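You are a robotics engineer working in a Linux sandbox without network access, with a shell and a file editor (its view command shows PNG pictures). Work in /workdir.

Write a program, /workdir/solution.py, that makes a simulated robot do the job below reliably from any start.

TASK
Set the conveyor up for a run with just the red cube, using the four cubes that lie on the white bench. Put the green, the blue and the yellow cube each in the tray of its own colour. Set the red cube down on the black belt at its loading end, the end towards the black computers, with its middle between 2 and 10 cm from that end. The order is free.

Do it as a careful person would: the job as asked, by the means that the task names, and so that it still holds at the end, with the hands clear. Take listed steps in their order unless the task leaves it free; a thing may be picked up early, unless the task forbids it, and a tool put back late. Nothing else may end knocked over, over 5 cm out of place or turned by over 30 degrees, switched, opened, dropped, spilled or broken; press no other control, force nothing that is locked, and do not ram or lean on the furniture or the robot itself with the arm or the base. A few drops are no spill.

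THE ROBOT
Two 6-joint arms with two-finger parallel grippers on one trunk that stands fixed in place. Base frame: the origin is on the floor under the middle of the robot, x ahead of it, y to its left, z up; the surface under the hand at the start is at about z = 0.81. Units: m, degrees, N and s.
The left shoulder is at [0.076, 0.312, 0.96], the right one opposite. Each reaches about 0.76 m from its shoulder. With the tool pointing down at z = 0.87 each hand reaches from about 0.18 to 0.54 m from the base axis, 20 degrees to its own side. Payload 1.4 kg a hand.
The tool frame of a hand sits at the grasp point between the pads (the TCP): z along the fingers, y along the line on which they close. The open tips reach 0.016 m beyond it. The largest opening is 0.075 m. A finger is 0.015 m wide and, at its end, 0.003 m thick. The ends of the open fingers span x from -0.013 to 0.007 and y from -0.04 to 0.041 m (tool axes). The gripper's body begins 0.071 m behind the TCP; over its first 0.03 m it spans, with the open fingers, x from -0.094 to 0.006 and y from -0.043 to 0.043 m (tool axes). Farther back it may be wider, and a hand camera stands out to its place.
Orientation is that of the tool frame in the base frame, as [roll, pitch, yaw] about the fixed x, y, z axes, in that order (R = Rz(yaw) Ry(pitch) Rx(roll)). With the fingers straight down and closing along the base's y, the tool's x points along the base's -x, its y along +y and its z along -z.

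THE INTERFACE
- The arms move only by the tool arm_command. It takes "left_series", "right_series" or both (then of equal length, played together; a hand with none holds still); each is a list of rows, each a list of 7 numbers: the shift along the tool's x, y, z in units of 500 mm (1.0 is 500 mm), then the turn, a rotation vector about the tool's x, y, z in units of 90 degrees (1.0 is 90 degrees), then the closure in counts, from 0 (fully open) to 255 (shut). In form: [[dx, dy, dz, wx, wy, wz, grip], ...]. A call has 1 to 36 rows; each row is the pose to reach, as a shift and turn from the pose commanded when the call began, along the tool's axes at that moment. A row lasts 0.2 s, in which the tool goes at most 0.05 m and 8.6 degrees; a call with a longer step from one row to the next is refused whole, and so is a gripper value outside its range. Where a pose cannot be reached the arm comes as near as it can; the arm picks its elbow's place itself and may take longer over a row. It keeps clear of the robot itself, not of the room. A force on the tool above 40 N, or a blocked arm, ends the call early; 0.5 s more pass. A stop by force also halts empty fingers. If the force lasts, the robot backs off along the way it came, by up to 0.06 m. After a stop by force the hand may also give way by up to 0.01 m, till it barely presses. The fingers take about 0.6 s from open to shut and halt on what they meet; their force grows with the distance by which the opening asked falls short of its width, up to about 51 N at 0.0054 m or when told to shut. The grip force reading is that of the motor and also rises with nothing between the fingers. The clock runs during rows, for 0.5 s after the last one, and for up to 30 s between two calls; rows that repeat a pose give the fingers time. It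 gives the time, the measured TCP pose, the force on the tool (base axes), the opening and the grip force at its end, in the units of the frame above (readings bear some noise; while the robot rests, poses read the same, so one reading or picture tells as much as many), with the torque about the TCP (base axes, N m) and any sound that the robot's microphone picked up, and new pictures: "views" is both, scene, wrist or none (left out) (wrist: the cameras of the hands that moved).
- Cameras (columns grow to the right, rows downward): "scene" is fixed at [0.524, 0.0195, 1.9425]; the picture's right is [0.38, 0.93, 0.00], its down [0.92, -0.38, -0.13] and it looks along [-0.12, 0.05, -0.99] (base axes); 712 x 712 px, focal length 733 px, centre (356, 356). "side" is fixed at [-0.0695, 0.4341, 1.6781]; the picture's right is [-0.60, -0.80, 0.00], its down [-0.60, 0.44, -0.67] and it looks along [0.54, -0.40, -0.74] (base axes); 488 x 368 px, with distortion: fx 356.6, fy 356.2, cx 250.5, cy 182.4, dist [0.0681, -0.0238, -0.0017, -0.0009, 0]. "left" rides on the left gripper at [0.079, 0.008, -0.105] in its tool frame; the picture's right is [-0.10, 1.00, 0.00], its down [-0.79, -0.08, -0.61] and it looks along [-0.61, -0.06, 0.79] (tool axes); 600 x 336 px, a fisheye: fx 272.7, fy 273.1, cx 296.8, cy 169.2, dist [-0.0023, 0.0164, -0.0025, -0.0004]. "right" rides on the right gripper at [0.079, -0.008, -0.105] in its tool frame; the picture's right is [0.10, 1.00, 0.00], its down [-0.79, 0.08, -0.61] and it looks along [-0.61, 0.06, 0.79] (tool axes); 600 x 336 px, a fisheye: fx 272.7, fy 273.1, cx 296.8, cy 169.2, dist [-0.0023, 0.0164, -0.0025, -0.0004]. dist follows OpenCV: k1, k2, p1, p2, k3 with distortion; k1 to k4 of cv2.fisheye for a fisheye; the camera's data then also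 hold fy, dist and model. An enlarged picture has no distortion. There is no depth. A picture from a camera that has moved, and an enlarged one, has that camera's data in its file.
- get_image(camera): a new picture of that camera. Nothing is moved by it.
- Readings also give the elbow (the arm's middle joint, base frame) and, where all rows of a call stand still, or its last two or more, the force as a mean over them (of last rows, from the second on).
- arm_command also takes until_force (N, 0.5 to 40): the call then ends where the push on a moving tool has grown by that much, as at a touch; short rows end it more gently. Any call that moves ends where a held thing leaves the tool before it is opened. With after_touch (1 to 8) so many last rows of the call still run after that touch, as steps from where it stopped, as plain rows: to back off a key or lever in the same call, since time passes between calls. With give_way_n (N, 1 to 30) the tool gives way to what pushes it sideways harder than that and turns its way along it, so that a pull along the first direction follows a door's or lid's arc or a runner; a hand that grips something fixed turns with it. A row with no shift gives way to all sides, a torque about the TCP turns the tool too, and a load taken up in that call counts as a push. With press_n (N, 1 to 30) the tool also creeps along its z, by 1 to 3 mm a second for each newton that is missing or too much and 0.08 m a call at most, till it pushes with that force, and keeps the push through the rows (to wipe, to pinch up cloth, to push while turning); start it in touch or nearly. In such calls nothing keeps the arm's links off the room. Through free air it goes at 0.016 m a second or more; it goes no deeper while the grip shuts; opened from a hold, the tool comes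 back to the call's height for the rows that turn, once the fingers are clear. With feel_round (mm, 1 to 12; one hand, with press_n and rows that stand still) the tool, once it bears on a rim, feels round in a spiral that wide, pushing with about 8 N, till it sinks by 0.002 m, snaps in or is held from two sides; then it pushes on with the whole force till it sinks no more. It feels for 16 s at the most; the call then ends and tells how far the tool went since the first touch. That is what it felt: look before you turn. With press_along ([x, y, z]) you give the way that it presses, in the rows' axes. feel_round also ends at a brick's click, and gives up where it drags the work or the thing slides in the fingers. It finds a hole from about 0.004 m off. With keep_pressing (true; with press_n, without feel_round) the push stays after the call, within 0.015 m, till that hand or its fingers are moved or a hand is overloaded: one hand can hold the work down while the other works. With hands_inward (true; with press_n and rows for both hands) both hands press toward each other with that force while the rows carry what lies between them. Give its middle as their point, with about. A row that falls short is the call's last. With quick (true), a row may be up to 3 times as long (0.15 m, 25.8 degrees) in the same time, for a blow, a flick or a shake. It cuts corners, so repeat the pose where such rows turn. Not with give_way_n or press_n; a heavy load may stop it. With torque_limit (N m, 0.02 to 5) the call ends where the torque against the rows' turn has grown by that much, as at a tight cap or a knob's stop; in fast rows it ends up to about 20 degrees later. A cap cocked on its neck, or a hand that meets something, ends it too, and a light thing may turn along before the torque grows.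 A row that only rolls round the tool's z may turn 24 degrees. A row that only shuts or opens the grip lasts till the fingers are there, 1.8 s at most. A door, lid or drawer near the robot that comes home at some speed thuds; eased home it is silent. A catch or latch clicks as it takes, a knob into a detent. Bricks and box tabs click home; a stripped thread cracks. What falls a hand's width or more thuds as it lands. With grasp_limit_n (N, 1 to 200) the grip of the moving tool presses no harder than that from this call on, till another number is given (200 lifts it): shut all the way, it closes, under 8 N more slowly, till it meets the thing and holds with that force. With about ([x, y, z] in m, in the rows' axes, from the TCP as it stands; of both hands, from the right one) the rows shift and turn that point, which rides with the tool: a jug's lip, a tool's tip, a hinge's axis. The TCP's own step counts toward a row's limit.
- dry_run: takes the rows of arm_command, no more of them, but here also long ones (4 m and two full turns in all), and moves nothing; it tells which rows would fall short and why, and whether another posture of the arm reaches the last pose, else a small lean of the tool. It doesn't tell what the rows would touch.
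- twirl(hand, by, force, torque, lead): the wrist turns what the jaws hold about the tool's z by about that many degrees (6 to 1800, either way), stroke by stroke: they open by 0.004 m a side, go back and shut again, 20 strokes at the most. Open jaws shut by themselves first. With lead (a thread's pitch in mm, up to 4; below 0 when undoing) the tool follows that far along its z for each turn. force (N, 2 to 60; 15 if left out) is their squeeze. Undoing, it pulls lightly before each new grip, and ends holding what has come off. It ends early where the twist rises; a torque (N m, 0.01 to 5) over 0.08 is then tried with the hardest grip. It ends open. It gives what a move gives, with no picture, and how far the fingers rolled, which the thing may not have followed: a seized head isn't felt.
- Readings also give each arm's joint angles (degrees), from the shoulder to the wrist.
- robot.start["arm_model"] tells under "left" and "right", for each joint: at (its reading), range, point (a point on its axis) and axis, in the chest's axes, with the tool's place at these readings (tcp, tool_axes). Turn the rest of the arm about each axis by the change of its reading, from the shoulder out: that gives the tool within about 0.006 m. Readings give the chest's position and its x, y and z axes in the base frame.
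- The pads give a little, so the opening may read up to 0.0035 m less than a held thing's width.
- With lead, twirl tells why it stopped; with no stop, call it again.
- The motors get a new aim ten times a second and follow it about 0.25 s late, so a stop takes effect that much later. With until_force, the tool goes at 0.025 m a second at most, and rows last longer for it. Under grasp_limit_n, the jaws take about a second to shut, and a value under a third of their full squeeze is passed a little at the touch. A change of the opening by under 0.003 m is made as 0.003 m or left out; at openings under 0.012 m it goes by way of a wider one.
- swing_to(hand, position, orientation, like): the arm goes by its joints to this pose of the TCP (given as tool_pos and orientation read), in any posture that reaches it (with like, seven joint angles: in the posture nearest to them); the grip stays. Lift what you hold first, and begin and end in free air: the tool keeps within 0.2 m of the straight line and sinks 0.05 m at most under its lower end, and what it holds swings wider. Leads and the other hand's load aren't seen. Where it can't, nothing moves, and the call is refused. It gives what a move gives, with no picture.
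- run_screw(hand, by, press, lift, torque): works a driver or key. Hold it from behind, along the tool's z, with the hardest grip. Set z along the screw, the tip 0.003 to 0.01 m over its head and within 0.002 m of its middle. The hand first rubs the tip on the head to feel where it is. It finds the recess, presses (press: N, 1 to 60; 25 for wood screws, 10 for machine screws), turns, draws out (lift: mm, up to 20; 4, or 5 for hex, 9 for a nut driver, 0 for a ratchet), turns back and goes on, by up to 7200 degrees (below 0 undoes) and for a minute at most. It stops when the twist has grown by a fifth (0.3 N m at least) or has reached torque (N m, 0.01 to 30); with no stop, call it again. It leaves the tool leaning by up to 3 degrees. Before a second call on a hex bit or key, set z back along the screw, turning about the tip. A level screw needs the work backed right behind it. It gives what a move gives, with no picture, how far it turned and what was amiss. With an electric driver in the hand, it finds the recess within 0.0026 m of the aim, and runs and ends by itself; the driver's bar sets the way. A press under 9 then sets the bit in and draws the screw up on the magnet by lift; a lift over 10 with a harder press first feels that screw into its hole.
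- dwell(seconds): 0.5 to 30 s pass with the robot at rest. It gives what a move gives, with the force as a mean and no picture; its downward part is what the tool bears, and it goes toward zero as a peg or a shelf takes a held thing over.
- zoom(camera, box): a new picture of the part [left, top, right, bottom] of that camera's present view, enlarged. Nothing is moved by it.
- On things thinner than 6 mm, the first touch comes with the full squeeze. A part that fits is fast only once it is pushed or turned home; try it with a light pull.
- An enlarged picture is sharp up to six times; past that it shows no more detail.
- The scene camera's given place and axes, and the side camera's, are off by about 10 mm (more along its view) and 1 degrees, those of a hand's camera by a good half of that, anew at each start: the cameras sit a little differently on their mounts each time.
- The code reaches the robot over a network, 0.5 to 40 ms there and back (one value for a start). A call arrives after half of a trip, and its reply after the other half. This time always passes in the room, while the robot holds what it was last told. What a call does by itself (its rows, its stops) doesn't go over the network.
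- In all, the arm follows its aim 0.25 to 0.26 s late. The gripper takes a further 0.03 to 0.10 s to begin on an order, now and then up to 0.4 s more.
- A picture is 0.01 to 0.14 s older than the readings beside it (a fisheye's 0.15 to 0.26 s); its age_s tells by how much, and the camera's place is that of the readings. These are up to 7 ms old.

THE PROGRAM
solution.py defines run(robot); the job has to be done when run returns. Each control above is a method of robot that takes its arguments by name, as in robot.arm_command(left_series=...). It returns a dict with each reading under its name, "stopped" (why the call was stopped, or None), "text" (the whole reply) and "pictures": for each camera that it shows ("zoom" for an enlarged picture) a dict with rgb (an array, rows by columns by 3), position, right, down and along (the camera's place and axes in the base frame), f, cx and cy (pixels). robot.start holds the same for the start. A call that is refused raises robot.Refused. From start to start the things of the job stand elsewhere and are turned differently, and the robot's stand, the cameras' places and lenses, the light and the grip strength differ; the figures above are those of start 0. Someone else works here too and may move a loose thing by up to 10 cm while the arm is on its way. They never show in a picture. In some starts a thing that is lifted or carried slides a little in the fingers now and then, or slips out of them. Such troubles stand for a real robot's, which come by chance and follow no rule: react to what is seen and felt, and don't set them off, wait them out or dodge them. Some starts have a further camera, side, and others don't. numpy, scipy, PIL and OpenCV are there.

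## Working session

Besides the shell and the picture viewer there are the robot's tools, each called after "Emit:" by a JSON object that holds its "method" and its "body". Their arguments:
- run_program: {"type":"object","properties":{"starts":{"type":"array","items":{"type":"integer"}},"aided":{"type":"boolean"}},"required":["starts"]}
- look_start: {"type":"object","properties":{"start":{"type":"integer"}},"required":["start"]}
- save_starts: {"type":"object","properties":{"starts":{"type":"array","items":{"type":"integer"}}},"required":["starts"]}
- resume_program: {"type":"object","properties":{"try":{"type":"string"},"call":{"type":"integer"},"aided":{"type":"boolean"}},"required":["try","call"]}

Start 0 reads:
time_s: 0.0
left_tool_pos: [0.2368, 0.4632, 1.0348]
left_orientation: [179.3, 0.0, -179.7]
left_wrist_force: [0.0, -0.6, -0.5]
left_ft_torque: [0.0, 0.0, 0.01]
left_width: 0.0749
left_grip_force: 0.1
left_joint angles: [-36.2, 1.3, 0.0, 90.7, 87.6, 90.6, -35.9]
left_elbow: [0.081, 0.3151, 1.2241]
right_tool_pos: [0.3939, -0.3021, 0.8841]
right_orientation: [-179.5, -0.8, -179.8]
right_wrist_force: [0.2, 0.7, -0.1]
right_ft_torque: [0.0, -0.03, 0.0]
right_width: 0.0749
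right_grip_force: 0.1
right_joint angles: [-0.1, 26.9, 0.0, 93.4, 60.5, 90.5, -0.3]
right_elbow: [0.1992, -0.3001, 1.1962]
chest position: [-0.0001, 0.0001, 0.96]
chest axes: [[1.0, 0.0, 0.0], [0.0, 1.0, 0.0], [0.0, 0.0, 1.0]]
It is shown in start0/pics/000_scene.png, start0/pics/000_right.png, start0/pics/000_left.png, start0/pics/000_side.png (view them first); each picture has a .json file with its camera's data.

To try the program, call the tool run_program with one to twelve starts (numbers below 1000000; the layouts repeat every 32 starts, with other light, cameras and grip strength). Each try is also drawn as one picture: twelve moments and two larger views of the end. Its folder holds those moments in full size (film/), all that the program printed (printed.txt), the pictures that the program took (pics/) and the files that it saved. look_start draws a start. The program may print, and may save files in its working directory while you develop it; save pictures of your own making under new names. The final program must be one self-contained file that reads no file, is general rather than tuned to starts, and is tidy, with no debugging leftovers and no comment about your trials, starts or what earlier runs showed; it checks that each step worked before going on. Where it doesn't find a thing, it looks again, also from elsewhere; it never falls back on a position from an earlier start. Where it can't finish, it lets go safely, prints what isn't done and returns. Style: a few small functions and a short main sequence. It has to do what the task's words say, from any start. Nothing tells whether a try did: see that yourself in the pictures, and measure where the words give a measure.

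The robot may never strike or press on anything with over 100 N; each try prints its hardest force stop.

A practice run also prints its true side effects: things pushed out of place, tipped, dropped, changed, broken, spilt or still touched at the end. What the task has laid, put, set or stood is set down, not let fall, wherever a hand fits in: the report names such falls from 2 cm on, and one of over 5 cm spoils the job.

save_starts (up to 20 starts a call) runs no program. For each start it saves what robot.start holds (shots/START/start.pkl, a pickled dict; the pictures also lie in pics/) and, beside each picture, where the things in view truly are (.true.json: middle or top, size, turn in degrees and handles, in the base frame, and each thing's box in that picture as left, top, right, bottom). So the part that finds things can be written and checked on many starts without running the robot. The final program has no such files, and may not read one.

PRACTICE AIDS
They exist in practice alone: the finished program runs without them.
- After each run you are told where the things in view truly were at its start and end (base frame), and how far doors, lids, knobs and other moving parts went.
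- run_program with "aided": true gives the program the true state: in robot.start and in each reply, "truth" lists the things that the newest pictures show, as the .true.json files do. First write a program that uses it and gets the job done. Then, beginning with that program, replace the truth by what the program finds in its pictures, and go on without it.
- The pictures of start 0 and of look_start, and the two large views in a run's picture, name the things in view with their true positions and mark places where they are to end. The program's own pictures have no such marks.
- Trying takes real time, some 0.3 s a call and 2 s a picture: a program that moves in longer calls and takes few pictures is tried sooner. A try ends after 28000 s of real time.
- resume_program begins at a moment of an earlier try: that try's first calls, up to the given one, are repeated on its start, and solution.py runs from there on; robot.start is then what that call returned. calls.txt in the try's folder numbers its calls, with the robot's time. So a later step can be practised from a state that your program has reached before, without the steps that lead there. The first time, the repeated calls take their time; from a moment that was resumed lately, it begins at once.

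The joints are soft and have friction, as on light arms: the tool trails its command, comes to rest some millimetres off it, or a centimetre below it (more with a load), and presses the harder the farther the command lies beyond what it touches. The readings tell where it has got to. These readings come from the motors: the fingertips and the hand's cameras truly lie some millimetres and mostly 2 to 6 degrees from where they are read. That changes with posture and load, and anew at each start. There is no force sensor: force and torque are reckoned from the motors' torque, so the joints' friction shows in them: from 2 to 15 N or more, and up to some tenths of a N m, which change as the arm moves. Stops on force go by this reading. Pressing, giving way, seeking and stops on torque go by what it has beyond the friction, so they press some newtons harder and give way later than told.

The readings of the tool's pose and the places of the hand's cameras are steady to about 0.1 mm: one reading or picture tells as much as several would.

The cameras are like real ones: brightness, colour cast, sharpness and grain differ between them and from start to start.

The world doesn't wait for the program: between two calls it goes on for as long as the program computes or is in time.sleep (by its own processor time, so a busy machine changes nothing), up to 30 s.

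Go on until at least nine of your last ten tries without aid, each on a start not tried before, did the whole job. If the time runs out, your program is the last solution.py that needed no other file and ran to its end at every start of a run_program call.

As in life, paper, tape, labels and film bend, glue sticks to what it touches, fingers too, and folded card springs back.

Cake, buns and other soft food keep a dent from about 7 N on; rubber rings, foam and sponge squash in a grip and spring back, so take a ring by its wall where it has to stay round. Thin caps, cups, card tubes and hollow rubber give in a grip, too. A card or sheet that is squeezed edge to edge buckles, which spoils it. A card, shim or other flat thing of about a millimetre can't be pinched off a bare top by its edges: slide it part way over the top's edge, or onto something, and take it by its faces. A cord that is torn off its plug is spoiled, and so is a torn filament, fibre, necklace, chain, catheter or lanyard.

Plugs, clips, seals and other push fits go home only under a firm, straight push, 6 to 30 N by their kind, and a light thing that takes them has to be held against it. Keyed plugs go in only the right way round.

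```bash
cd /workdir && ls -laR . | head -50 && cat start0/pics/*.json; nproc; free -g; python3 -c "import cv2, scipy, numpy; print(cv2.__version__, scipy.__version__, numpy.__version__)"
```

```text
.:
total 16
drwxr-xr-x  4 agent agent 4096 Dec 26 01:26 .
drwxr-xr-x 22 root  root  4096 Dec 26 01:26 ..
drwxr-xr-x  2 agent agent 4096 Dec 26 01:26 pics
drwxr-xr-x  3 agent agent 4096 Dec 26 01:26 start0

./pics:
total 8
drwxr-xr-x 2 agent agent 4096 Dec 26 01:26 .
drwxr-xr-x 4 agent agent 4096 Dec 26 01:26 ..

./start0:
total 12
drwxr-xr-x 3 agent agent 4096 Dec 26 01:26 .
drwxr-xr-x 4 agent agent 4096 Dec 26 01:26 ..
drwxr-xr-x 2 agent agent 4096 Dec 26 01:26 pics

./start0/pics:
total 1552
drwxr-xr-x 2 agent agent   4096 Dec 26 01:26 .
drwxr-xr-x 3 agent agent   4096 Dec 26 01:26 ..
-rw-r--r-- 1 agent agent    277 Jan  1  1970 000_left.json
-rw-r--r-- 1 agent agent 273803 Jan  1  1970 000_left.png
-rw-r--r-- 1 agent agent    277 Jan  1  1970 000_right.json
-rw-r--r-- 1 agent agent 256514 Jan  1  1970 000_right.png
-rw-r--r-- 1 agent agent    194 Jan  1  1970 000_scene.json
-rw-r--r-- 1 agent agent 743186 Jan  1  1970 000_scene.png
-rw-r--r-- 1 agent agent    279 Jan  1  1970 000_side.json
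-rw-r--r-- 1 agent agent 284139 Jan  1  1970 000_side.png
{"position": [0.1576, 0.4692, 1.1386], "right": [0.0945, 0.9955, 0.0099], "down": [0.7882, -0.0809, 0.6101], "along": [0.6081, -0.0498, -0.7923], "f": 272.7, "cx": 296.8, "cy": 169.2, "fy": 273.1, "dist": [-0.0023, 0.0164, -0.0025, -0.0004], "model": "fisheye", "age_s": 0.185}{"position": [0.3172, -0.3101, 0.9919], "right": [-0.1004, 0.9949, -0.0088], "down": [0.7956, 0.0856, 0.5997], "along": [0.5975, 0.0532, -0.8002], "f": 272.7, "cx": 296.8, "cy": 169.2, "fy": 273.1, "dist": [-0.0023, 0.0164, -0.0025, -0.0004], "model": "fisheye", "age_s": 0.25}{"position": [0.524, 0.0195, 1.9425], "right": [0.3784, 0.9256, 0.0], "down": [0.9175, -0.3751, -0.1322], "along": [-0.1224, 0.05, -0.9912], "f": 733.0, "cx": 356.0, "cy": 356.0, "age_s": 0.114}{"position": [-0.0695, 0.4341, 1.6781], "right": [-0.5975, -0.8019, 0.0], "down": [-0.5958, 0.444, -0.6692], "along": [0.5366, -0.3999, -0.7431], "f": 356.6, "cx": 250.5, "cy": 182.4, "fy": 356.2, "dist": [0.0681, -0.0238, -0.0017, -0.0009, 0], "model": "radial", "age_s": 0.111}2
               total        used        free      shared  buff/cache   available
Mem:               3           0           3           0           0           3
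Swap:              0           0           0
4.12.0 1.16.1 2.3.5
```

View /workdir/start0/pics/000_scene.png

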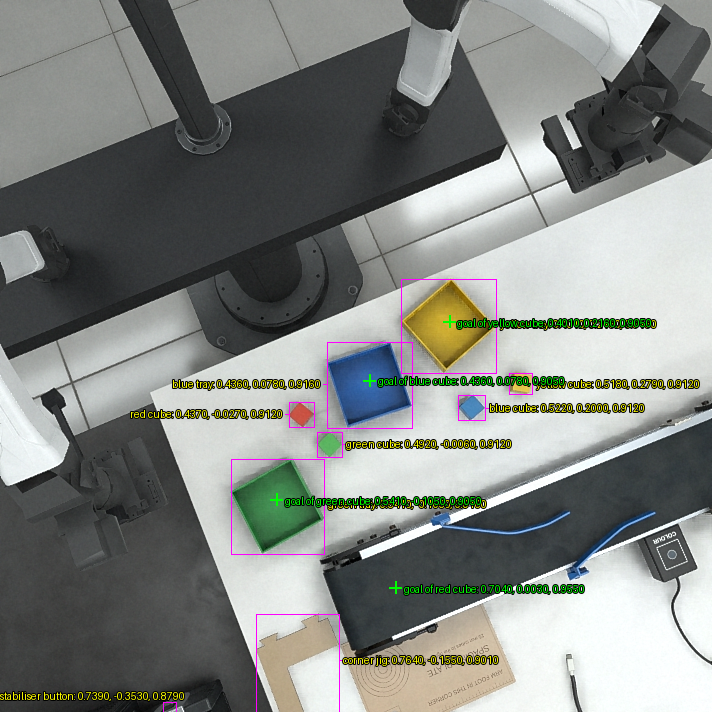

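View /workdir/start0/pics/000_right.png

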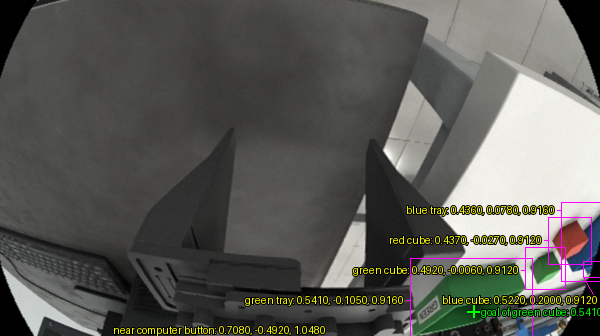

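View /workdir/start0/pics/000_left.png

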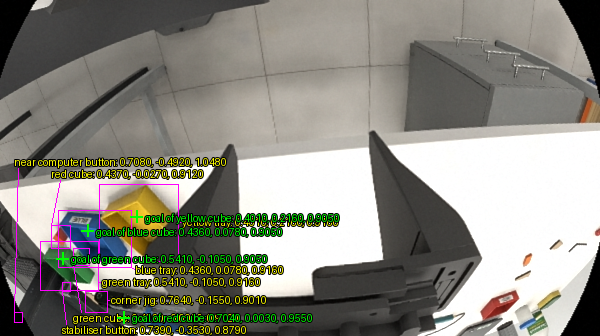

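View /workdir/start0/pics/000_side.png

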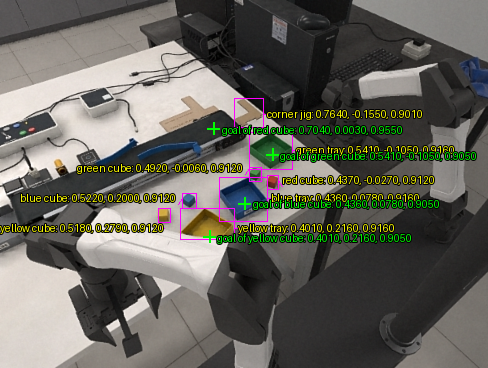

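Emit:
{"method": "save_starts", "body": {"starts": [0,1,2,3,4,5,6,7,8,9,10,11,12,13,14,15,16,17,18,19]}}

```text
shots/0: start.pkl, pics/000_scene.true.json, pics/000_right.true.json, pics/000_left.true.json, pics/000_side.true.json
shots/1: start.pkl, pics/000_scene.true.json, pics/000_right.true.json, pics/000_left.true.json, pics/000_side.true.json
shots/2: start.pkl, pics/000_scene.true.json, pics/000_right.true.json, pics/000_left.true.json, pics/000_side.true.json
shots/3: start.pkl, pics/000_scene.true.json, pics/000_right.true.json, pics/000_left.true.json, pics/000_side.true.json
shots/4: start.pkl, pics/000_scene.true.json, pics/000_right.true.json, pics/000_left.true.json, pics/000_side.true.json
shots/5: start.pkl, pics/000_scene.true.json, pics/000_right.true.json, pics/000_left.true.json, pics/000_side.true.json
shots/6: start.pkl, pics/000_scene.true.json, pics/000_right.true.json, pics/000_left.true.json, pics/000_side.true.json
shots/7: start.pkl, pics/000_scene.true.json, pics/000_right.true.json, pics/000_left.true.json, pics/000_side.true.json
shots/8: start.pkl, pics/000_scene.true.json, pics/000_right.true.json, pics/000_left.true.json, pics/000_side.true.json
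shots/9: start.pkl, pics/000_scene.true.json, pics/000_right.true.json, pics/000_left.true.json, pics/000_side.true.json
shots/10: start.pkl, pics/000_scene.true.json, pics/000_right.true.json, pics/000_left.true.json, pics/000_side.true.json
shots/11: start.pkl, pics/000_scene.true.json, pics/000_right.true.json, pics/000_left.true.json, pics/000_side.true.json
shots/12: start.pkl, pics/000_scene.true.json, pics/000_right.true.json, pics/000_left.true.json, pics/000_side.true.json
shots/13: start.pkl, pics/000_scene.true.json, pics/000_right.true.json, pics/000_left.true.json, pics/000_side.true.json
shots/14: start.pkl, pics/000_scene.true.json, pics/000_right.true.json, pics/000_left.true.json, pics/000_side.true.json
shots/15: start.pkl, pics/000_scene.true.json, pics/000_right.true.json, pics/000_left.true.json, pics/000_side.true.json
shots/16: start.pkl, pics/000_scene.true.json, pics/000_right.true.json, pics/000_left.true.json, pics/000_side.true.json
shots/17: start.pkl, pics/000_scene.true.json, pics/000_right.true.json, pics/000_left.true.json, pics/000_side.true.json
shots/18: start.pkl, pics/000_scene.true.json, pics/000_right.true.json, pics/000_left.true.json, pics/000_side.true.json
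shots/19: start.pkl, pics/000_scene.true.json, pics/000_right.true.json, pics/000_left.true.json, pics/000_side.true.json
```

```bash
cd /workdir && ls shots/0 shots/0/pics && cat shots/0/pics/000_scene.true.json; echo; cat shots/0/pics/000_side.true.json; python3 -c "
import pickle
d=pickle.load(open('shots/0/start.pkl','rb'))
for k,v in d.items():
    if k=='pictures':
        for c,p in v.items(): print(c,{a:(b if a!='rgb' else b.shape) for a,b in p.items()})
    else: print(repr(k),repr(v))
"
```

```text
shots/0:
pics
start.pkl

shots/0/pics:
000_left.json
000_left.png
000_left.true.json
000_right.json
000_right.png
000_right.true.json
000_scene.json
000_scene.png
000_scene.true.json
000_side.json
000_side.png
000_side.true.json
{"time_s": 0.0, "things": [{"name": "yellow cube", "centre": [0.518, 0.279, 0.912], "size": [0.025, 0.025, 0.025], "yaw": 148.0, "tilt": 0, "foot_top_z": [0.9, 0.925], "box": [509, 373, 532, 394]}, {"name": "yellow tray", "centre": [0.401, 0.216, 0.916], "size": [0.095, 0.095, 0.032], "yaw": 18.0, "tilt": 0, "foot_top_z": [0.9, 0.932], "box": [401, 279, 496, 373]}, {"name": "blue cube", "centre": [0.522, 0.2, 0.912], "size": [0.025, 0.025, 0.025], "yaw": 108.0, "tilt": 0, "foot_top_z": [0.9, 0.925], "box": [458, 395, 485, 420]}, {"name": "blue tray", "centre": [0.436, 0.078, 0.916], "size": [0.095, 0.095, 0.032], "yaw": -95.0, "tilt": 0, "foot_top_z": [0.9, 0.932], "box": [327, 342, 412, 428]}, {"name": "green cube", "centre": [0.492, -0.006, 0.912], "size": [0.025, 0.025, 0.025], "yaw": -69.0, "tilt": 0, "foot_top_z": [0.9, 0.925], "box": [317, 432, 342, 457]}, {"name": "green tray", "centre": [0.541, -0.105, 0.916], "size": [0.095, 0.095, 0.032], "yaw": 6.0, "tilt": 0, "foot_top_z": [0.9, 0.932], "box": [231, 459, 324, 554]}, {"name": "red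 cube", "centre": [0.437, -0.027, 0.912], "size": [0.025, 0.025, 0.025], "yaw": -152.0, "tilt": 0, "foot_top_z": [0.9, 0.925], "box": [289, 402, 314, 427]}, {"name": "belt loading end", "top": [0.704, 0.003, 0.955], "size": [0.09, 0.09], "yaw": -92.0}, {"name": "stabiliser button", "centre": [0.739, -0.353, 0.879], "handles": [[0.738, -0.353, 0.879]], "moves": "slides", "axis": [1.0, 0.0, 0.0], "now": -0.0, "shut_open": [0.0, 0.002], "box": [163, 702, 176, 712]}, {"name": "corner jig", "centre": [0.764, -0.155, 0.901], "size": [0.108, 0.126, 0.003], "yaw": -90.0, "tilt": 0, "foot_top_z": [0.9, 0.903], "box": [256, 614, 339, 712]}, {"name": "near computer button", "centre": [0.708, -0.492, 1.048], "handles": [[0.706, -0.492, 1.048]], "moves": "slides", "axis": [1.0, 0.0, 0.0], "now": -0.0, "shut_open": [0.0, 0.002]}]}
{"time_s": 0.0, "things": [{"name": "yellow cube", "centre": [0.518, 0.279, 0.912], "size": [0.025, 0.025, 0.025], "yaw": 148.0, "tilt": 0, "foot_top_z": [0.9, 0.925], "box": [158, 208, 170, 222]}, {"name": "yellow tray", "centre": [0.401, 0.216, 0.916], "size": [0.095, 0.095, 0.032], "yaw": 18.0, "tilt": 0, "foot_top_z": [0.9, 0.932], "box": [180, 208, 234, 239]}, {"name": "blue cube", "centre": [0.522, 0.2, 0.912], "size": [0.025, 0.025, 0.025], "yaw": 108.0, "tilt": 0, "foot_top_z": [0.9, 0.925], "box": [182, 193, 196, 208]}, {"name": "blue tray", "centre": [0.436, 0.078, 0.916], "size": [0.095, 0.095, 0.032], "yaw": -95.0, "tilt": 0, "foot_top_z": [0.9, 0.932], "box": [219, 177, 267, 221]}, {"name": "green cube", "centre": [0.492, -0.006, 0.912], "size": [0.025, 0.025, 0.025], "yaw": -69.0, "tilt": 0, "foot_top_z": [0.9, 0.925], "box": [249, 167, 261, 181]}, {"name": "green tray", "centre": [0.541, -0.105, 0.916], "size": [0.095, 0.095, 0.032], "yaw": 6.0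, "tilt": 0, "foot_top_z": [0.9, 0.932], "box": [249, 132, 292, 169]}, {"name": "red cube", "centre": [0.437, -0.027, 0.912], "size": [0.025, 0.025, 0.025], "yaw": -152.0, "tilt": 0, "foot_top_z": [0.9, 0.925], "box": [267, 175, 278, 189]}, {"name": "belt loading end", "top": [0.704, 0.003, 0.955], "size": [0.09, 0.09], "yaw": -92.0}, {"name": "stabiliser button", "centre": [0.739, -0.353, 0.879], "handles": [[0.738, -0.353, 0.879]], "moves": "slides", "axis": [1.0, 0.0, 0.0], "now": -0.0, "shut_open": [0.0, 0.002]}, {"name": "corner jig", "centre": [0.764, -0.155, 0.901], "size": [0.108, 0.126, 0.003], "yaw": -90.0, "tilt": 0, "foot_top_z": [0.9, 0.903], "box": [234, 98, 263, 127]}, {"name": "near computer button", "centre": [0.708, -0.492, 1.048], "handles": [[0.706, -0.492, 1.048]], "moves": "slides", "axis": [1.0, 0.0, 0.0], "now": -0.0, "shut_open": [0.0, 0.002]}]}'stopped' None
'text' 'time_s: 0.0\nleft_tool_pos: [0.2368, 0.4632, 1.0348]\nleft_orientation: [179.3, 0.0, -179.7]\nleft_wrist_force: [0.0, -0.6, -0.5]\nleft_ft_torque: [0.0, 0.0, 0.01]\nleft_width: 0.0749\nleft_grip_force: 0.1\nleft_joint angles: [-36.2, 1.3, 0.0, 90.7, 87.6, 90.6, -35.9]\nleft_elbow: [0.081, 0.3151, 1.2241]\nright_tool_pos: [0.3939, -0.3021, 0.8841]\nright_orientation: [-179.5, -0.8, -179.8]\nright_wrist_force: [0.2, 0.7, -0.1]\nright_ft_torque: [0.0, -0.03, 0.0]\nright_width: 0.0749\nright_grip_force: 0.1\nright_joint angles: [-0.1, 26.9, 0.0, 93.4, 60.5, 90.5, -0.3]\nright_elbow: [0.1992, -0.3001, 1.1962]\nchest position: [-0.0001, 0.0001, 0.96]\nchest axes: [[1.0, 0.0, 0.0], [0.0, 1.0, 0.0], [0.0, 0.0, 1.0]]'
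'time_s' 0.0
'left_tool_pos' [0.2368, 0.4632, 1.0348]
'left_orientation' [179.3, 0.0, -179.7]
'left_wrist_force' [0.0, -0.6, -0.5]
'left_ft_torque' [0.0, 0.0, 0.01]
'left_width' 0.0749
'left_grip_force' 0.1
'left_joint angles' [-36.2, 1.3, 0.0, 90.7, 87.6, 90.6, -35.9]
'left_elbow' [0.081, 0.3151, 1.2241]
'right_tool_pos' [0.3939, -0.3021, 0.8841]
'right_orientation' [-179.5, -0.8, -179.8]
'right_wrist_force' [0.2, 0.7, -0.1]
'right_ft_torque' [0.0, -0.03, 0.0]
'right_width' 0.0749
'right_grip_force' 0.1
'right_joint angles' [-0.1, 26.9, 0.0, 93.4, 60.5, 90.5, -0.3]
'right_elbow' [0.1992, -0.3001, 1.1962]
'chest position' [-0.0001, 0.0001, 0.96]
'chest axes' [[1.0, 0.0, 0.0], [0.0, 1.0, 0.0], [0.0, 0.0, 1.0]]
scene {'position': array([0.524 , 0.0195, 1.9425]), 'right': array([0.3784, 0.9256, 0.    ]), 'down': array([ 0.9175, -0.3751, -0.1322]), 'along': array([-0.1224,  0.05  , -0.9912]), 'f': 733.0, 'cx': 356.0, 'cy': 356.0, 'age_s': 0.114, 'rgb': (712, 712, 3)}
right {'position': array([ 0.3172, -0.3101,  0.9919]), 'right': array([-0.1004,  0.9949, -0.0088]), 'down': array([0.7956, 0.0856, 0.5997]), 'along': array([ 0.5975,  0.0532, -0.8002]), 'f': 272.7, 'cx': 296.8, 'cy': 169.2, 'fy': 273.1, 'dist': array([-0.0023,  0.0164, -0.0025, -0.0004]), 'model': 'fisheye', 'age_s': 0.25, 'rgb': (336, 600, 3)}
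left {'position': array([0.1576, 0.4692, 1.1386]), 'right': array([0.0945, 0.9955, 0.0099]), 'down': array([ 0.7882, -0.0809,  0.6101]), 'along': array([ 0.6081, -0.0498, -0.7923]), 'f': 272.7, 'cx': 296.8, 'cy': 169.2, 'fy': 273.1, 'dist': array([-0.0023,  0.0164, -0.0025, -0.0004]), 'model': 'fisheye', 'age_s': 0.185, 'rgb': (336, 600, 3)}
side {'position': array([-0.0695,  0.4341,  1.6781]), 'right': array([-0.5975, -0.8019,  0.    ]), 'down': array([-0.5958,  0.444 , -0.6692]), 'along': array([ 0.5366, -0.3999, -0.7431]), 'f': 356.6, 'cx': 250.5, 'cy': 182.4, 'fy': 356.2, 'dist': array([ 0.0681, -0.0238, -0.0017, -0.0009,  0.    ]), 'model': 'radial', 'age_s': 0.111, 'rgb': (368, 488, 3)}
'arm_model' {'left': {'at': [-36.17, 1.33, 0.0, 90.73, 87.57, 90.57, -35.9], 'range': [[-148.0, 173.0], [-88.0, 118.0], [0.0, 0.0], [2.0, 175.0], [-88.0, 88.0], [2.0, 178.0], [-118.0, 118.0]], 'point': [[0.06, 0.3, -0.0409], [0.0762, 0.3118, 0.0], [0.0762, 0.3118, 0.0], [0.0811, 0.3154, 0.2639], [0.2805, 0.4612, 0.3151], [0.3128, 0.4848, 0.2413], [0.2809, 0.4619, 0.2058]], 'axis': [[0.0, 0.0, -1.0], [-0.5902, 0.8073, 0.0], [0.0, 0.0, 0.0], [-0.5902, 0.8073, 0.0], [-0.5902, 0.8073, 0.0], [0.8073, 0.5902, 0.0065], [0.0007, -0.0119, 0.9999]], 'slides': [False, False, False, False, False, False, False], 'tcp': [0.2368, 0.4632, 0.0748], 'tool_axes': [[-1.0, -0.0048, 0.0006], [-0.0048, 0.9999, 0.0119], [-0.0007, 0.0119, -0.9999]]}, 'right': {'at': [-0.07, 26.85, 0.0, 93.39, 60.54, 90.5, -0.32], 'range': [[-148.0, 173.0], [-88.0, 118.0], [0.0, 0.0], [2.0, 175.0], [-88.0, 88.0], [2.0, 178.0], [-118.0, 118.0]], 'point': [[0.06, -0.3, -0.0409], [0.08, -0.3, 0.0], [0.08, -0.3, 0.0], [0.1993, -0.3001, 0.2355], [0.4411, -0.3005, 0.164], [0.4796, -0.3005, 0.0894], [0.4396, -0.3008, 0.0547]], 'axis':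 [[0.0, 0.0, 1.0], [0.0013, 1.0, 0.0], [0.0, 0.0, 0.0], [0.0013, 1.0, 0.0], [0.0013, 1.0, 0.0], [-0.9999, 0.0013, 0.0138], [-0.0138, -0.0087, -0.9999]], 'slides': [False, False, False, False, False, False, False], 'tcp': [0.3938, -0.3021, -0.0757], 'tool_axes': [[-0.9999, -0.0043, 0.0138], [-0.0044, 1.0, -0.0086], [-0.0138, -0.0087, -0.9999]]}}
```

Emit:
{"method": "save_starts", "body": {"starts": [20,21,22,23,24,25,26,27,28,29,30,31,32,33,34,35,36,37,38,39]}}

```text
shots/20: start.pkl, pics/000_scene.true.json, pics/000_right.true.json, pics/000_left.true.json, pics/000_side.true.json
shots/21: start.pkl, pics/000_scene.true.json, pics/000_right.true.json, pics/000_left.true.json, pics/000_side.true.json
shots/22: start.pkl, pics/000_scene.true.json, pics/000_right.true.json, pics/000_left.true.json, pics/000_side.true.json
shots/23: start.pkl, pics/000_scene.true.json, pics/000_right.true.json, pics/000_left.true.json, pics/000_side.true.json
shots/24: start.pkl, pics/000_scene.true.json, pics/000_right.true.json, pics/000_left.true.json, pics/000_side.true.json
shots/25: start.pkl, pics/000_scene.true.json, pics/000_right.true.json, pics/000_left.true.json, pics/000_side.true.json
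shots/26: start.pkl, pics/000_scene.true.json, pics/000_right.true.json, pics/000_left.true.json, pics/000_side.true.json
shots/27: start.pkl, pics/000_scene.true.json, pics/000_right.true.json, pics/000_left.true.json, pics/000_side.true.json
shots/28: start.pkl, pics/000_scene.true.json, pics/000_right.true.json, pics/000_left.true.json, pics/000_side.true.json
shots/29: start.pkl, pics/000_scene.true.json, pics/000_right.true.json, pics/000_left.true.json, pics/000_side.true.json
shots/30: start.pkl, pics/000_scene.true.json, pics/000_right.true.json, pics/000_left.true.json, pics/000_side.true.json
shots/31: start.pkl, pics/000_scene.true.json, pics/000_right.true.json, pics/000_left.true.json, pics/000_side.true.json
shots/32: start.pkl, pics/000_scene.true.json, pics/000_right.true.json, pics/000_left.true.json, pics/000_side.true.json
shots/33: start.pkl, pics/000_scene.true.json, pics/000_right.true.json, pics/000_left.true.json, pics/000_side.true.json
shots/34: start.pkl, pics/000_scene.true.json, pics/000_right.true.json, pics/000_left.true.json, pics/000_side.true.json
shots/35: start.pkl, pics/000_scene.true.json, pics/000_right.true.json, pics/000_left.true.json, pics/000_side.true.json
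shots/36: start.pkl, pics/000_scene.true.json, pics/000_right.true.json, pics/000_left.true.json, pics/000_side.true.json
shots/37: start.pkl, pics/000_scene.true.json, pics/000_right.true.json, pics/000_left.true.json, pics/000_side.true.json
shots/38: start.pkl, pics/000_scene.true.json, pics/000_right.true.json, pics/000_left.true.json, pics/000_side.true.json
shots/39: start.pkl, pics/000_scene.true.json, pics/000_right.true.json, pics/000_left.true.json, pics/000_side.true.json
```

```bash
cd /workdir && mkdir -p dev && cat > dev/mont.py <<'E'
import pickle,json,sys,numpy as np,cv2
from PIL import Image
def load(s): return pickle.load(open(f'/workdir/shots/{s}/start.pkl','rb'))
def truth(s):
    out={}
    import glob
    for f in glob.glob(f'/workdir/shots/{s}/pics/*.true.json'):
        for t in json.load(open(f))['things']: out.setdefault(t['name'],t)
    return out
if __name__=='__main__':
    for k in range(0,32,6):
        ims=[]
        for s in range(k,k+6):
            im=load(s)['pictures']['scene']['rgb'].copy()
            im=cv2.resize(im,(640,640),interpolation=cv2.INTER_AREA)
            cv2.putText(im,str(s),(10,30),0,1,(255,0,0),2); ims.append(im)
        Image.fromarray(np.vstack([np.hstack(ims[:3]),np.hstack(ims[3:])])).save(f'/workdir/dev/m{k}.png')
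    for s in range(40):
        d=load(s);t=truth(s)
        print(s,list(d['pictures']),d['pictures']['scene']['position'],d['pictures']['scene']['rgb'].shape,d['pictures']['scene']['f'],d['left_tool_pos'],d['right_tool_pos'],t.get('belt loading end'))
E
python3 dev/mont.py
```

```text
0 ['scene', 'right', 'left', 'side'] [0.524  0.0195 1.9425] (712, 712, 3) 733.0 [0.2368, 0.4632, 1.0348] [0.3939, -0.3021, 0.8841] {'name': 'belt loading end', 'top': [0.704, 0.003, 0.955], 'size': [0.09, 0.09], 'yaw': -92.0}
1 ['scene', 'right', 'left', 'side'] [ 0.5816 -0.1031  1.9231] (712, 712, 3) 586.6 [0.3058, 0.2999, 0.8854] [0.3066, -0.3013, 0.8845] {'name': 'belt loading end', 'top': [0.754, -0.097, 0.955], 'size': [0.09, 0.09], 'yaw': -92.0}
2 ['scene', 'right', 'left', 'side'] [ 0.5163 -0.2279  1.9025] (712, 712, 3) 710.7 [0.3051, 0.2997, 0.8852] [0.3064, -0.3001, 0.8845] {'name': 'belt loading end', 'top': [0.754, -0.047, 0.955], 'size': [0.09, 0.09], 'yaw': -92.0}
3 ['scene', 'right', 'left', 'side'] [0.5685 0.0537 1.9008] (712, 712, 3) 754.0 [0.3058, 0.2978, 0.8855] [0.3936, -0.3006, 0.8848] {'name': 'belt loading end', 'top': [0.754, 0.003, 0.955], 'size': [0.09, 0.09], 'yaw': -92.0}
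4 ['scene', 'right', 'left', 'side'] [0.3292 0.3747 1.8927] (712, 712, 3) 782.6 [0.2371, 0.4631, 1.0348] [0.3986, -0.3001, 0.8845] {'name': 'belt loading end', 'top': [0.754, 0.003, 0.955], 'size': [0.09, 0.09], 'yaw': -92.0}
5 ['scene', 'right', 'left', 'side'] [ 0.4427 -0.2789  1.8642] (712, 712, 3) 697.6 [0.3033, 0.3017, 0.8876] [0.3052, -0.3011, 0.8843] {'name': 'belt loading end', 'top': [0.754, -0.097, 0.955], 'size': [0.09, 0.09], 'yaw': -92.0}
6 ['scene', 'right', 'left', 'side'] [ 0.5082 -0.205   1.8762] (712, 712, 3) 641.9 [0.3061, 0.2988, 0.8849] [0.397, -0.3007, 0.8845] {'name': 'belt loading end', 'top': [0.754, 0.053, 0.955], 'size': [0.09, 0.09], 'yaw': -92.0}
7 ['scene', 'right', 'left', 'side'] [0.6492 0.2254 1.8902] (712, 712, 3) 789.4 [0.307, 0.3027, 0.8848] [0.3969, -0.3015, 0.8844] {'name': 'belt loading end', 'top': [0.754, 0.003, 0.955], 'size': [0.09, 0.09], 'yaw': -92.0}
8 ['scene', 'right', 'left', 'side'] [ 0.2278 -0.1269  1.8497] (712, 712, 3) 609.9 [0.3083, 0.2993, 0.8846] [0.3974, -0.3007, 0.8842] {'name': 'belt loading end', 'top': [0.754, 0.003, 0.955], 'size': [0.09, 0.09], 'yaw': -92.0}
9 ['scene', 'right', 'left', 'side'] [0.2704 0.0265 1.972 ] (712, 712, 3) 721.2 [0.2368, 0.4634, 1.0348] [0.3792, -0.4091, 0.8852] {'name': 'belt loading end', 'top': [0.704, -0.047, 0.955], 'size': [0.09, 0.09], 'yaw': -92.0}
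10 ['scene', 'right', 'left', 'side'] [0.3163 0.1125 1.9234] (712, 712, 3) 708.3 [0.3062, 0.3002, 0.8845] [0.3973, -0.3011, 0.8843] {'name': 'belt loading end', 'top': [0.754, 0.003, 0.955], 'size': [0.09, 0.09], 'yaw': -92.0}
11 ['scene', 'right', 'left', 'side'] [0.5747 0.0955 1.9102] (712, 712, 3) 592.1 [0.3051, 0.302, 0.8855] [0.3082, -0.3023, 0.8848] {'name': 'belt loading end', 'top': [0.754, -0.097, 0.955], 'size': [0.09, 0.09], 'yaw': -92.0}
12 ['scene', 'right', 'left', 'side'] [ 0.5594 -0.1171  1.9726] (712, 712, 3) 696.5 [0.2366, 0.4628, 1.0347] [0.3776, -0.4093, 0.8849] {'name': 'belt loading end', 'top': [0.704, -0.047, 0.955], 'size': [0.09, 0.09], 'yaw': -92.0}
13 ['scene', 'right', 'left', 'side'] [0.6211 0.0655 1.9175] (712, 712, 3) 741.4 [0.3006, 0.2459, 0.8856] [0.3063, -0.3023, 0.8846] {'name': 'belt loading end', 'top': [0.754, -0.097, 0.955], 'size': [0.09, 0.09], 'yaw': -92.0}
14 ['scene', 'right', 'left', 'side'] [0.6544 0.1678 1.9185] (712, 712, 3) 727.1 [0.3073, 0.2979, 0.8852] [0.3032, -0.3004, 0.8845] {'name': 'belt loading end', 'top': [0.754, -0.097, 0.955], 'size': [0.09, 0.09], 'yaw': -92.0}
15 ['scene', 'right', 'left', 'side'] [0.2205 0.0611 1.8523] (712, 712, 3) 675.5 [0.3069, 0.3005, 0.8848] [0.3975, -0.3014, 0.8842] {'name': 'belt loading end', 'top': [0.754, 0.003, 0.955], 'size': [0.09, 0.09], 'yaw': -92.0}
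16 ['scene', 'right', 'left', 'side'] [ 0.4383 -0.1565  1.9249] (712, 712, 3) 706.0 [0.3044, 0.2996, 0.885] [0.3029, -0.3018, 0.8842] {'name': 'belt loading end', 'top': [0.754, -0.047, 0.955], 'size': [0.09, 0.09], 'yaw': -92.0}
17 ['scene', 'right', 'left', 'side'] [ 0.168  -0.0382  1.8446] (712, 712, 3) 711.3 [0.3062, 0.3001, 0.8834] [0.3057, -0.3016, 0.8843] {'name': 'belt loading end', 'top': [0.754, -0.097, 0.955], 'size': [0.09, 0.09], 'yaw': -92.0}
18 ['scene', 'right', 'left', 'side'] [0.5353 0.0822 1.8901] (712, 712, 3) 770.1 [0.3043, 0.2981, 0.8845] [0.3972, -0.303, 0.8832] {'name': 'belt loading end', 'top': [0.754, 0.003, 0.955], 'size': [0.09, 0.09], 'yaw': -92.0}
19 ['scene', 'right', 'left', 'side'] [0.4938 0.2955 1.8919] (712, 712, 3) 731.6 [0.3062, 0.2984, 0.8853] [0.3069, -0.3008, 0.8845] {'name': 'belt loading end', 'top': [0.754, -0.097, 0.955], 'size': [0.09, 0.09], 'yaw': -92.0}
20 ['scene', 'right', 'left', 'side'] [0.4892 0.2328 1.9365] (712, 712, 3) 702.6 [0.3059, 0.2984, 0.8846] [0.3988, -0.3031, 0.8842] {'name': 'belt loading end', 'top': [0.754, 0.003, 0.955], 'size': [0.09, 0.09], 'yaw': -92.0}
21 ['scene', 'right', 'left', 'side'] [0.4688 0.1052 1.9298] (712, 712, 3) 650.0 [0.3063, 0.2996, 0.8852] [0.3972, -0.2991, 0.8842] {'name': 'belt loading end', 'top': [0.754, 0.053, 0.955], 'size': [0.09, 0.09], 'yaw': -92.0}
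22 ['scene', 'right', 'left', 'side'] [0.2462 0.1321 1.9178] (712, 712, 3) 660.2 [0.3079, 0.3024, 0.8856] [0.3071, -0.3, 0.8845] {'name': 'belt loading end', 'top': [0.754, -0.047, 0.955], 'size': [0.09, 0.09], 'yaw': -92.0}
23 ['scene', 'right', 'left', 'side'] [0.5944 0.3401 1.8783] (712, 712, 3) 742.3 [0.3025, 0.2979, 0.8878] [0.3069, -0.3013, 0.8843] {'name': 'belt loading end', 'top': [0.754, -0.097, 0.955], 'size': [0.09, 0.09], 'yaw': -92.0}
24 ['scene', 'right', 'left', 'side'] [0.5452 0.1216 1.9393] (712, 712, 3) 775.1 [0.3067, 0.3002, 0.8846] [0.3055, -0.3002, 0.8845] {'name': 'belt loading end', 'top': [0.754, -0.047, 0.955], 'size': [0.09, 0.09], 'yaw': -92.0}
25 ['scene', 'right', 'left', 'side'] [0.3324 0.3118 1.896 ] (712, 712, 3) 639.6 [0.3066, 0.2999, 0.8849] [0.3981, -0.2988, 0.8845] {'name': 'belt loading end', 'top': [0.754, 0.003, 0.955], 'size': [0.09, 0.09], 'yaw': -92.0}
26 ['scene', 'right', 'left', 'side'] [0.1624 0.0402 1.8454] (712, 712, 3) 627.3 [0.3033, 0.2982, 0.8904] [0.3066, -0.302, 0.8844] {'name': 'belt loading end', 'top': [0.754, -0.097, 0.955], 'size': [0.09, 0.09], 'yaw': -92.0}
27 ['scene', 'right', 'left', 'side'] [ 0.5462 -0.1606  1.9024] (712, 712, 3) 737.3 [0.3064, 0.2998, 0.885] [0.308, -0.3003, 0.8847] {'name': 'belt loading end', 'top': [0.754, -0.097, 0.955], 'size': [0.09, 0.09], 'yaw': -92.0}
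28 ['scene', 'right', 'left', 'side'] [ 0.6179 -0.2668  1.8384] (712, 712, 3) 658.9 [0.3055, 0.2981, 0.8848] [0.3971, -0.3009, 0.8842] {'name': 'belt loading end', 'top': [0.754, 0.003, 0.955], 'size': [0.09, 0.09], 'yaw': -92.0}
29 ['scene', 'right', 'left', 'side'] [0.3226 0.0886 1.9183] (712, 712, 3) 741.9 [0.3074, 0.3001, 0.8855] [0.3981, -0.3031, 0.8847] {'name': 'belt loading end', 'top': [0.754, 0.003, 0.955], 'size': [0.09, 0.09], 'yaw': -92.0}
30 ['scene', 'right', 'left', 'side'] [ 0.7215 -0.0875  1.8927] (712, 712, 3) 710.4 [0.3052, 0.3005, 0.8849] [0.3068, -0.3001, 0.8843] {'name': 'belt loading end', 'top': [0.754, -0.097, 0.955], 'size': [0.09, 0.09], 'yaw': -92.0}
31 ['scene', 'right', 'left', 'side'] [0.6014 0.0075 1.9144] (712, 712, 3) 821.7 [0.302, 0.2454, 0.885] [0.3938, -0.2978, 0.8747] {'name': 'belt loading end', 'top': [0.754, 0.053, 0.955], 'size': [0.09, 0.09], 'yaw': -92.0}
32 ['scene', 'right', 'left', 'side'] [0.1671 0.0795 1.9006] (712, 712, 3) 692.4 [0.2369, 0.4633, 1.0349] [0.3935, -0.3032, 0.8843] {'name': 'belt loading end', 'top': [0.704, 0.003, 0.955], 'size': [0.09, 0.09], 'yaw': -92.0}
33 ['scene', 'right', 'left', 'side'] [0.6903 0.0166 1.9098] (712, 712, 3) 771.0 [0.3064, 0.2982, 0.8858] [0.3069, -0.3003, 0.8846] {'name': 'belt loading end', 'top': [0.754, -0.097, 0.955], 'size': [0.09, 0.09], 'yaw': -92.0}
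34 ['scene', 'right', 'left', 'side'] [ 0.7438 -0.1721  1.8815] (712, 712, 3) 641.2 [0.3043, 0.2997, 0.8851] [0.306, -0.2995, 0.8845] {'name': 'belt loading end', 'top': [0.754, -0.047, 0.955], 'size': [0.09, 0.09], 'yaw': -92.0}
35 ['scene', 'right', 'left', 'side'] [ 0.5385 -0.0328  1.8964] (712, 712, 3) 747.5 [0.3055, 0.2998, 0.8844] [0.3939, -0.2975, 0.8749] {'name': 'belt loading end', 'top': [0.754, 0.003, 0.955], 'size': [0.09, 0.09], 'yaw': -92.0}
36 ['scene', 'right', 'left', 'side'] [ 0.7322 -0.1303  1.8947] (712, 712, 3) 680.2 [0.2383, 0.4612, 1.0344] [0.3986, -0.2997, 0.8845] {'name': 'belt loading end', 'top': [0.754, 0.003, 0.955], 'size': [0.09, 0.09], 'yaw': -92.0}
37 ['scene', 'right', 'left', 'side'] [ 0.1131 -0.0626  2.1967] (712, 712, 3) 978.1 [0.3029, 0.3017, 0.887] [0.3051, -0.3, 0.884] {'name': 'belt loading end', 'top': [0.754, -0.097, 0.955], 'size': [0.09, 0.09], 'yaw': -92.0}
38 ['scene', 'right', 'left', 'side'] [0.6268 0.0369 1.9034] (712, 712, 3) 574.5 [0.3068, 0.2983, 0.8849] [0.3971, -0.3007, 0.8843] {'name': 'belt loading end', 'top': [0.754, 0.053, 0.955], 'size': [0.09, 0.09], 'yaw': -92.0}
39 ['scene', 'right', 'left', 'side'] [ 0.5598 -0.1474  1.8995] (712, 712, 3) 708.7 [0.3068, 0.3009, 0.8849] [0.3968, -0.3031, 0.884] {'name': 'belt loading end', 'top': [0.754, 0.003, 0.955], 'size': [0.09, 0.09], 'yaw': -92.0}
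```

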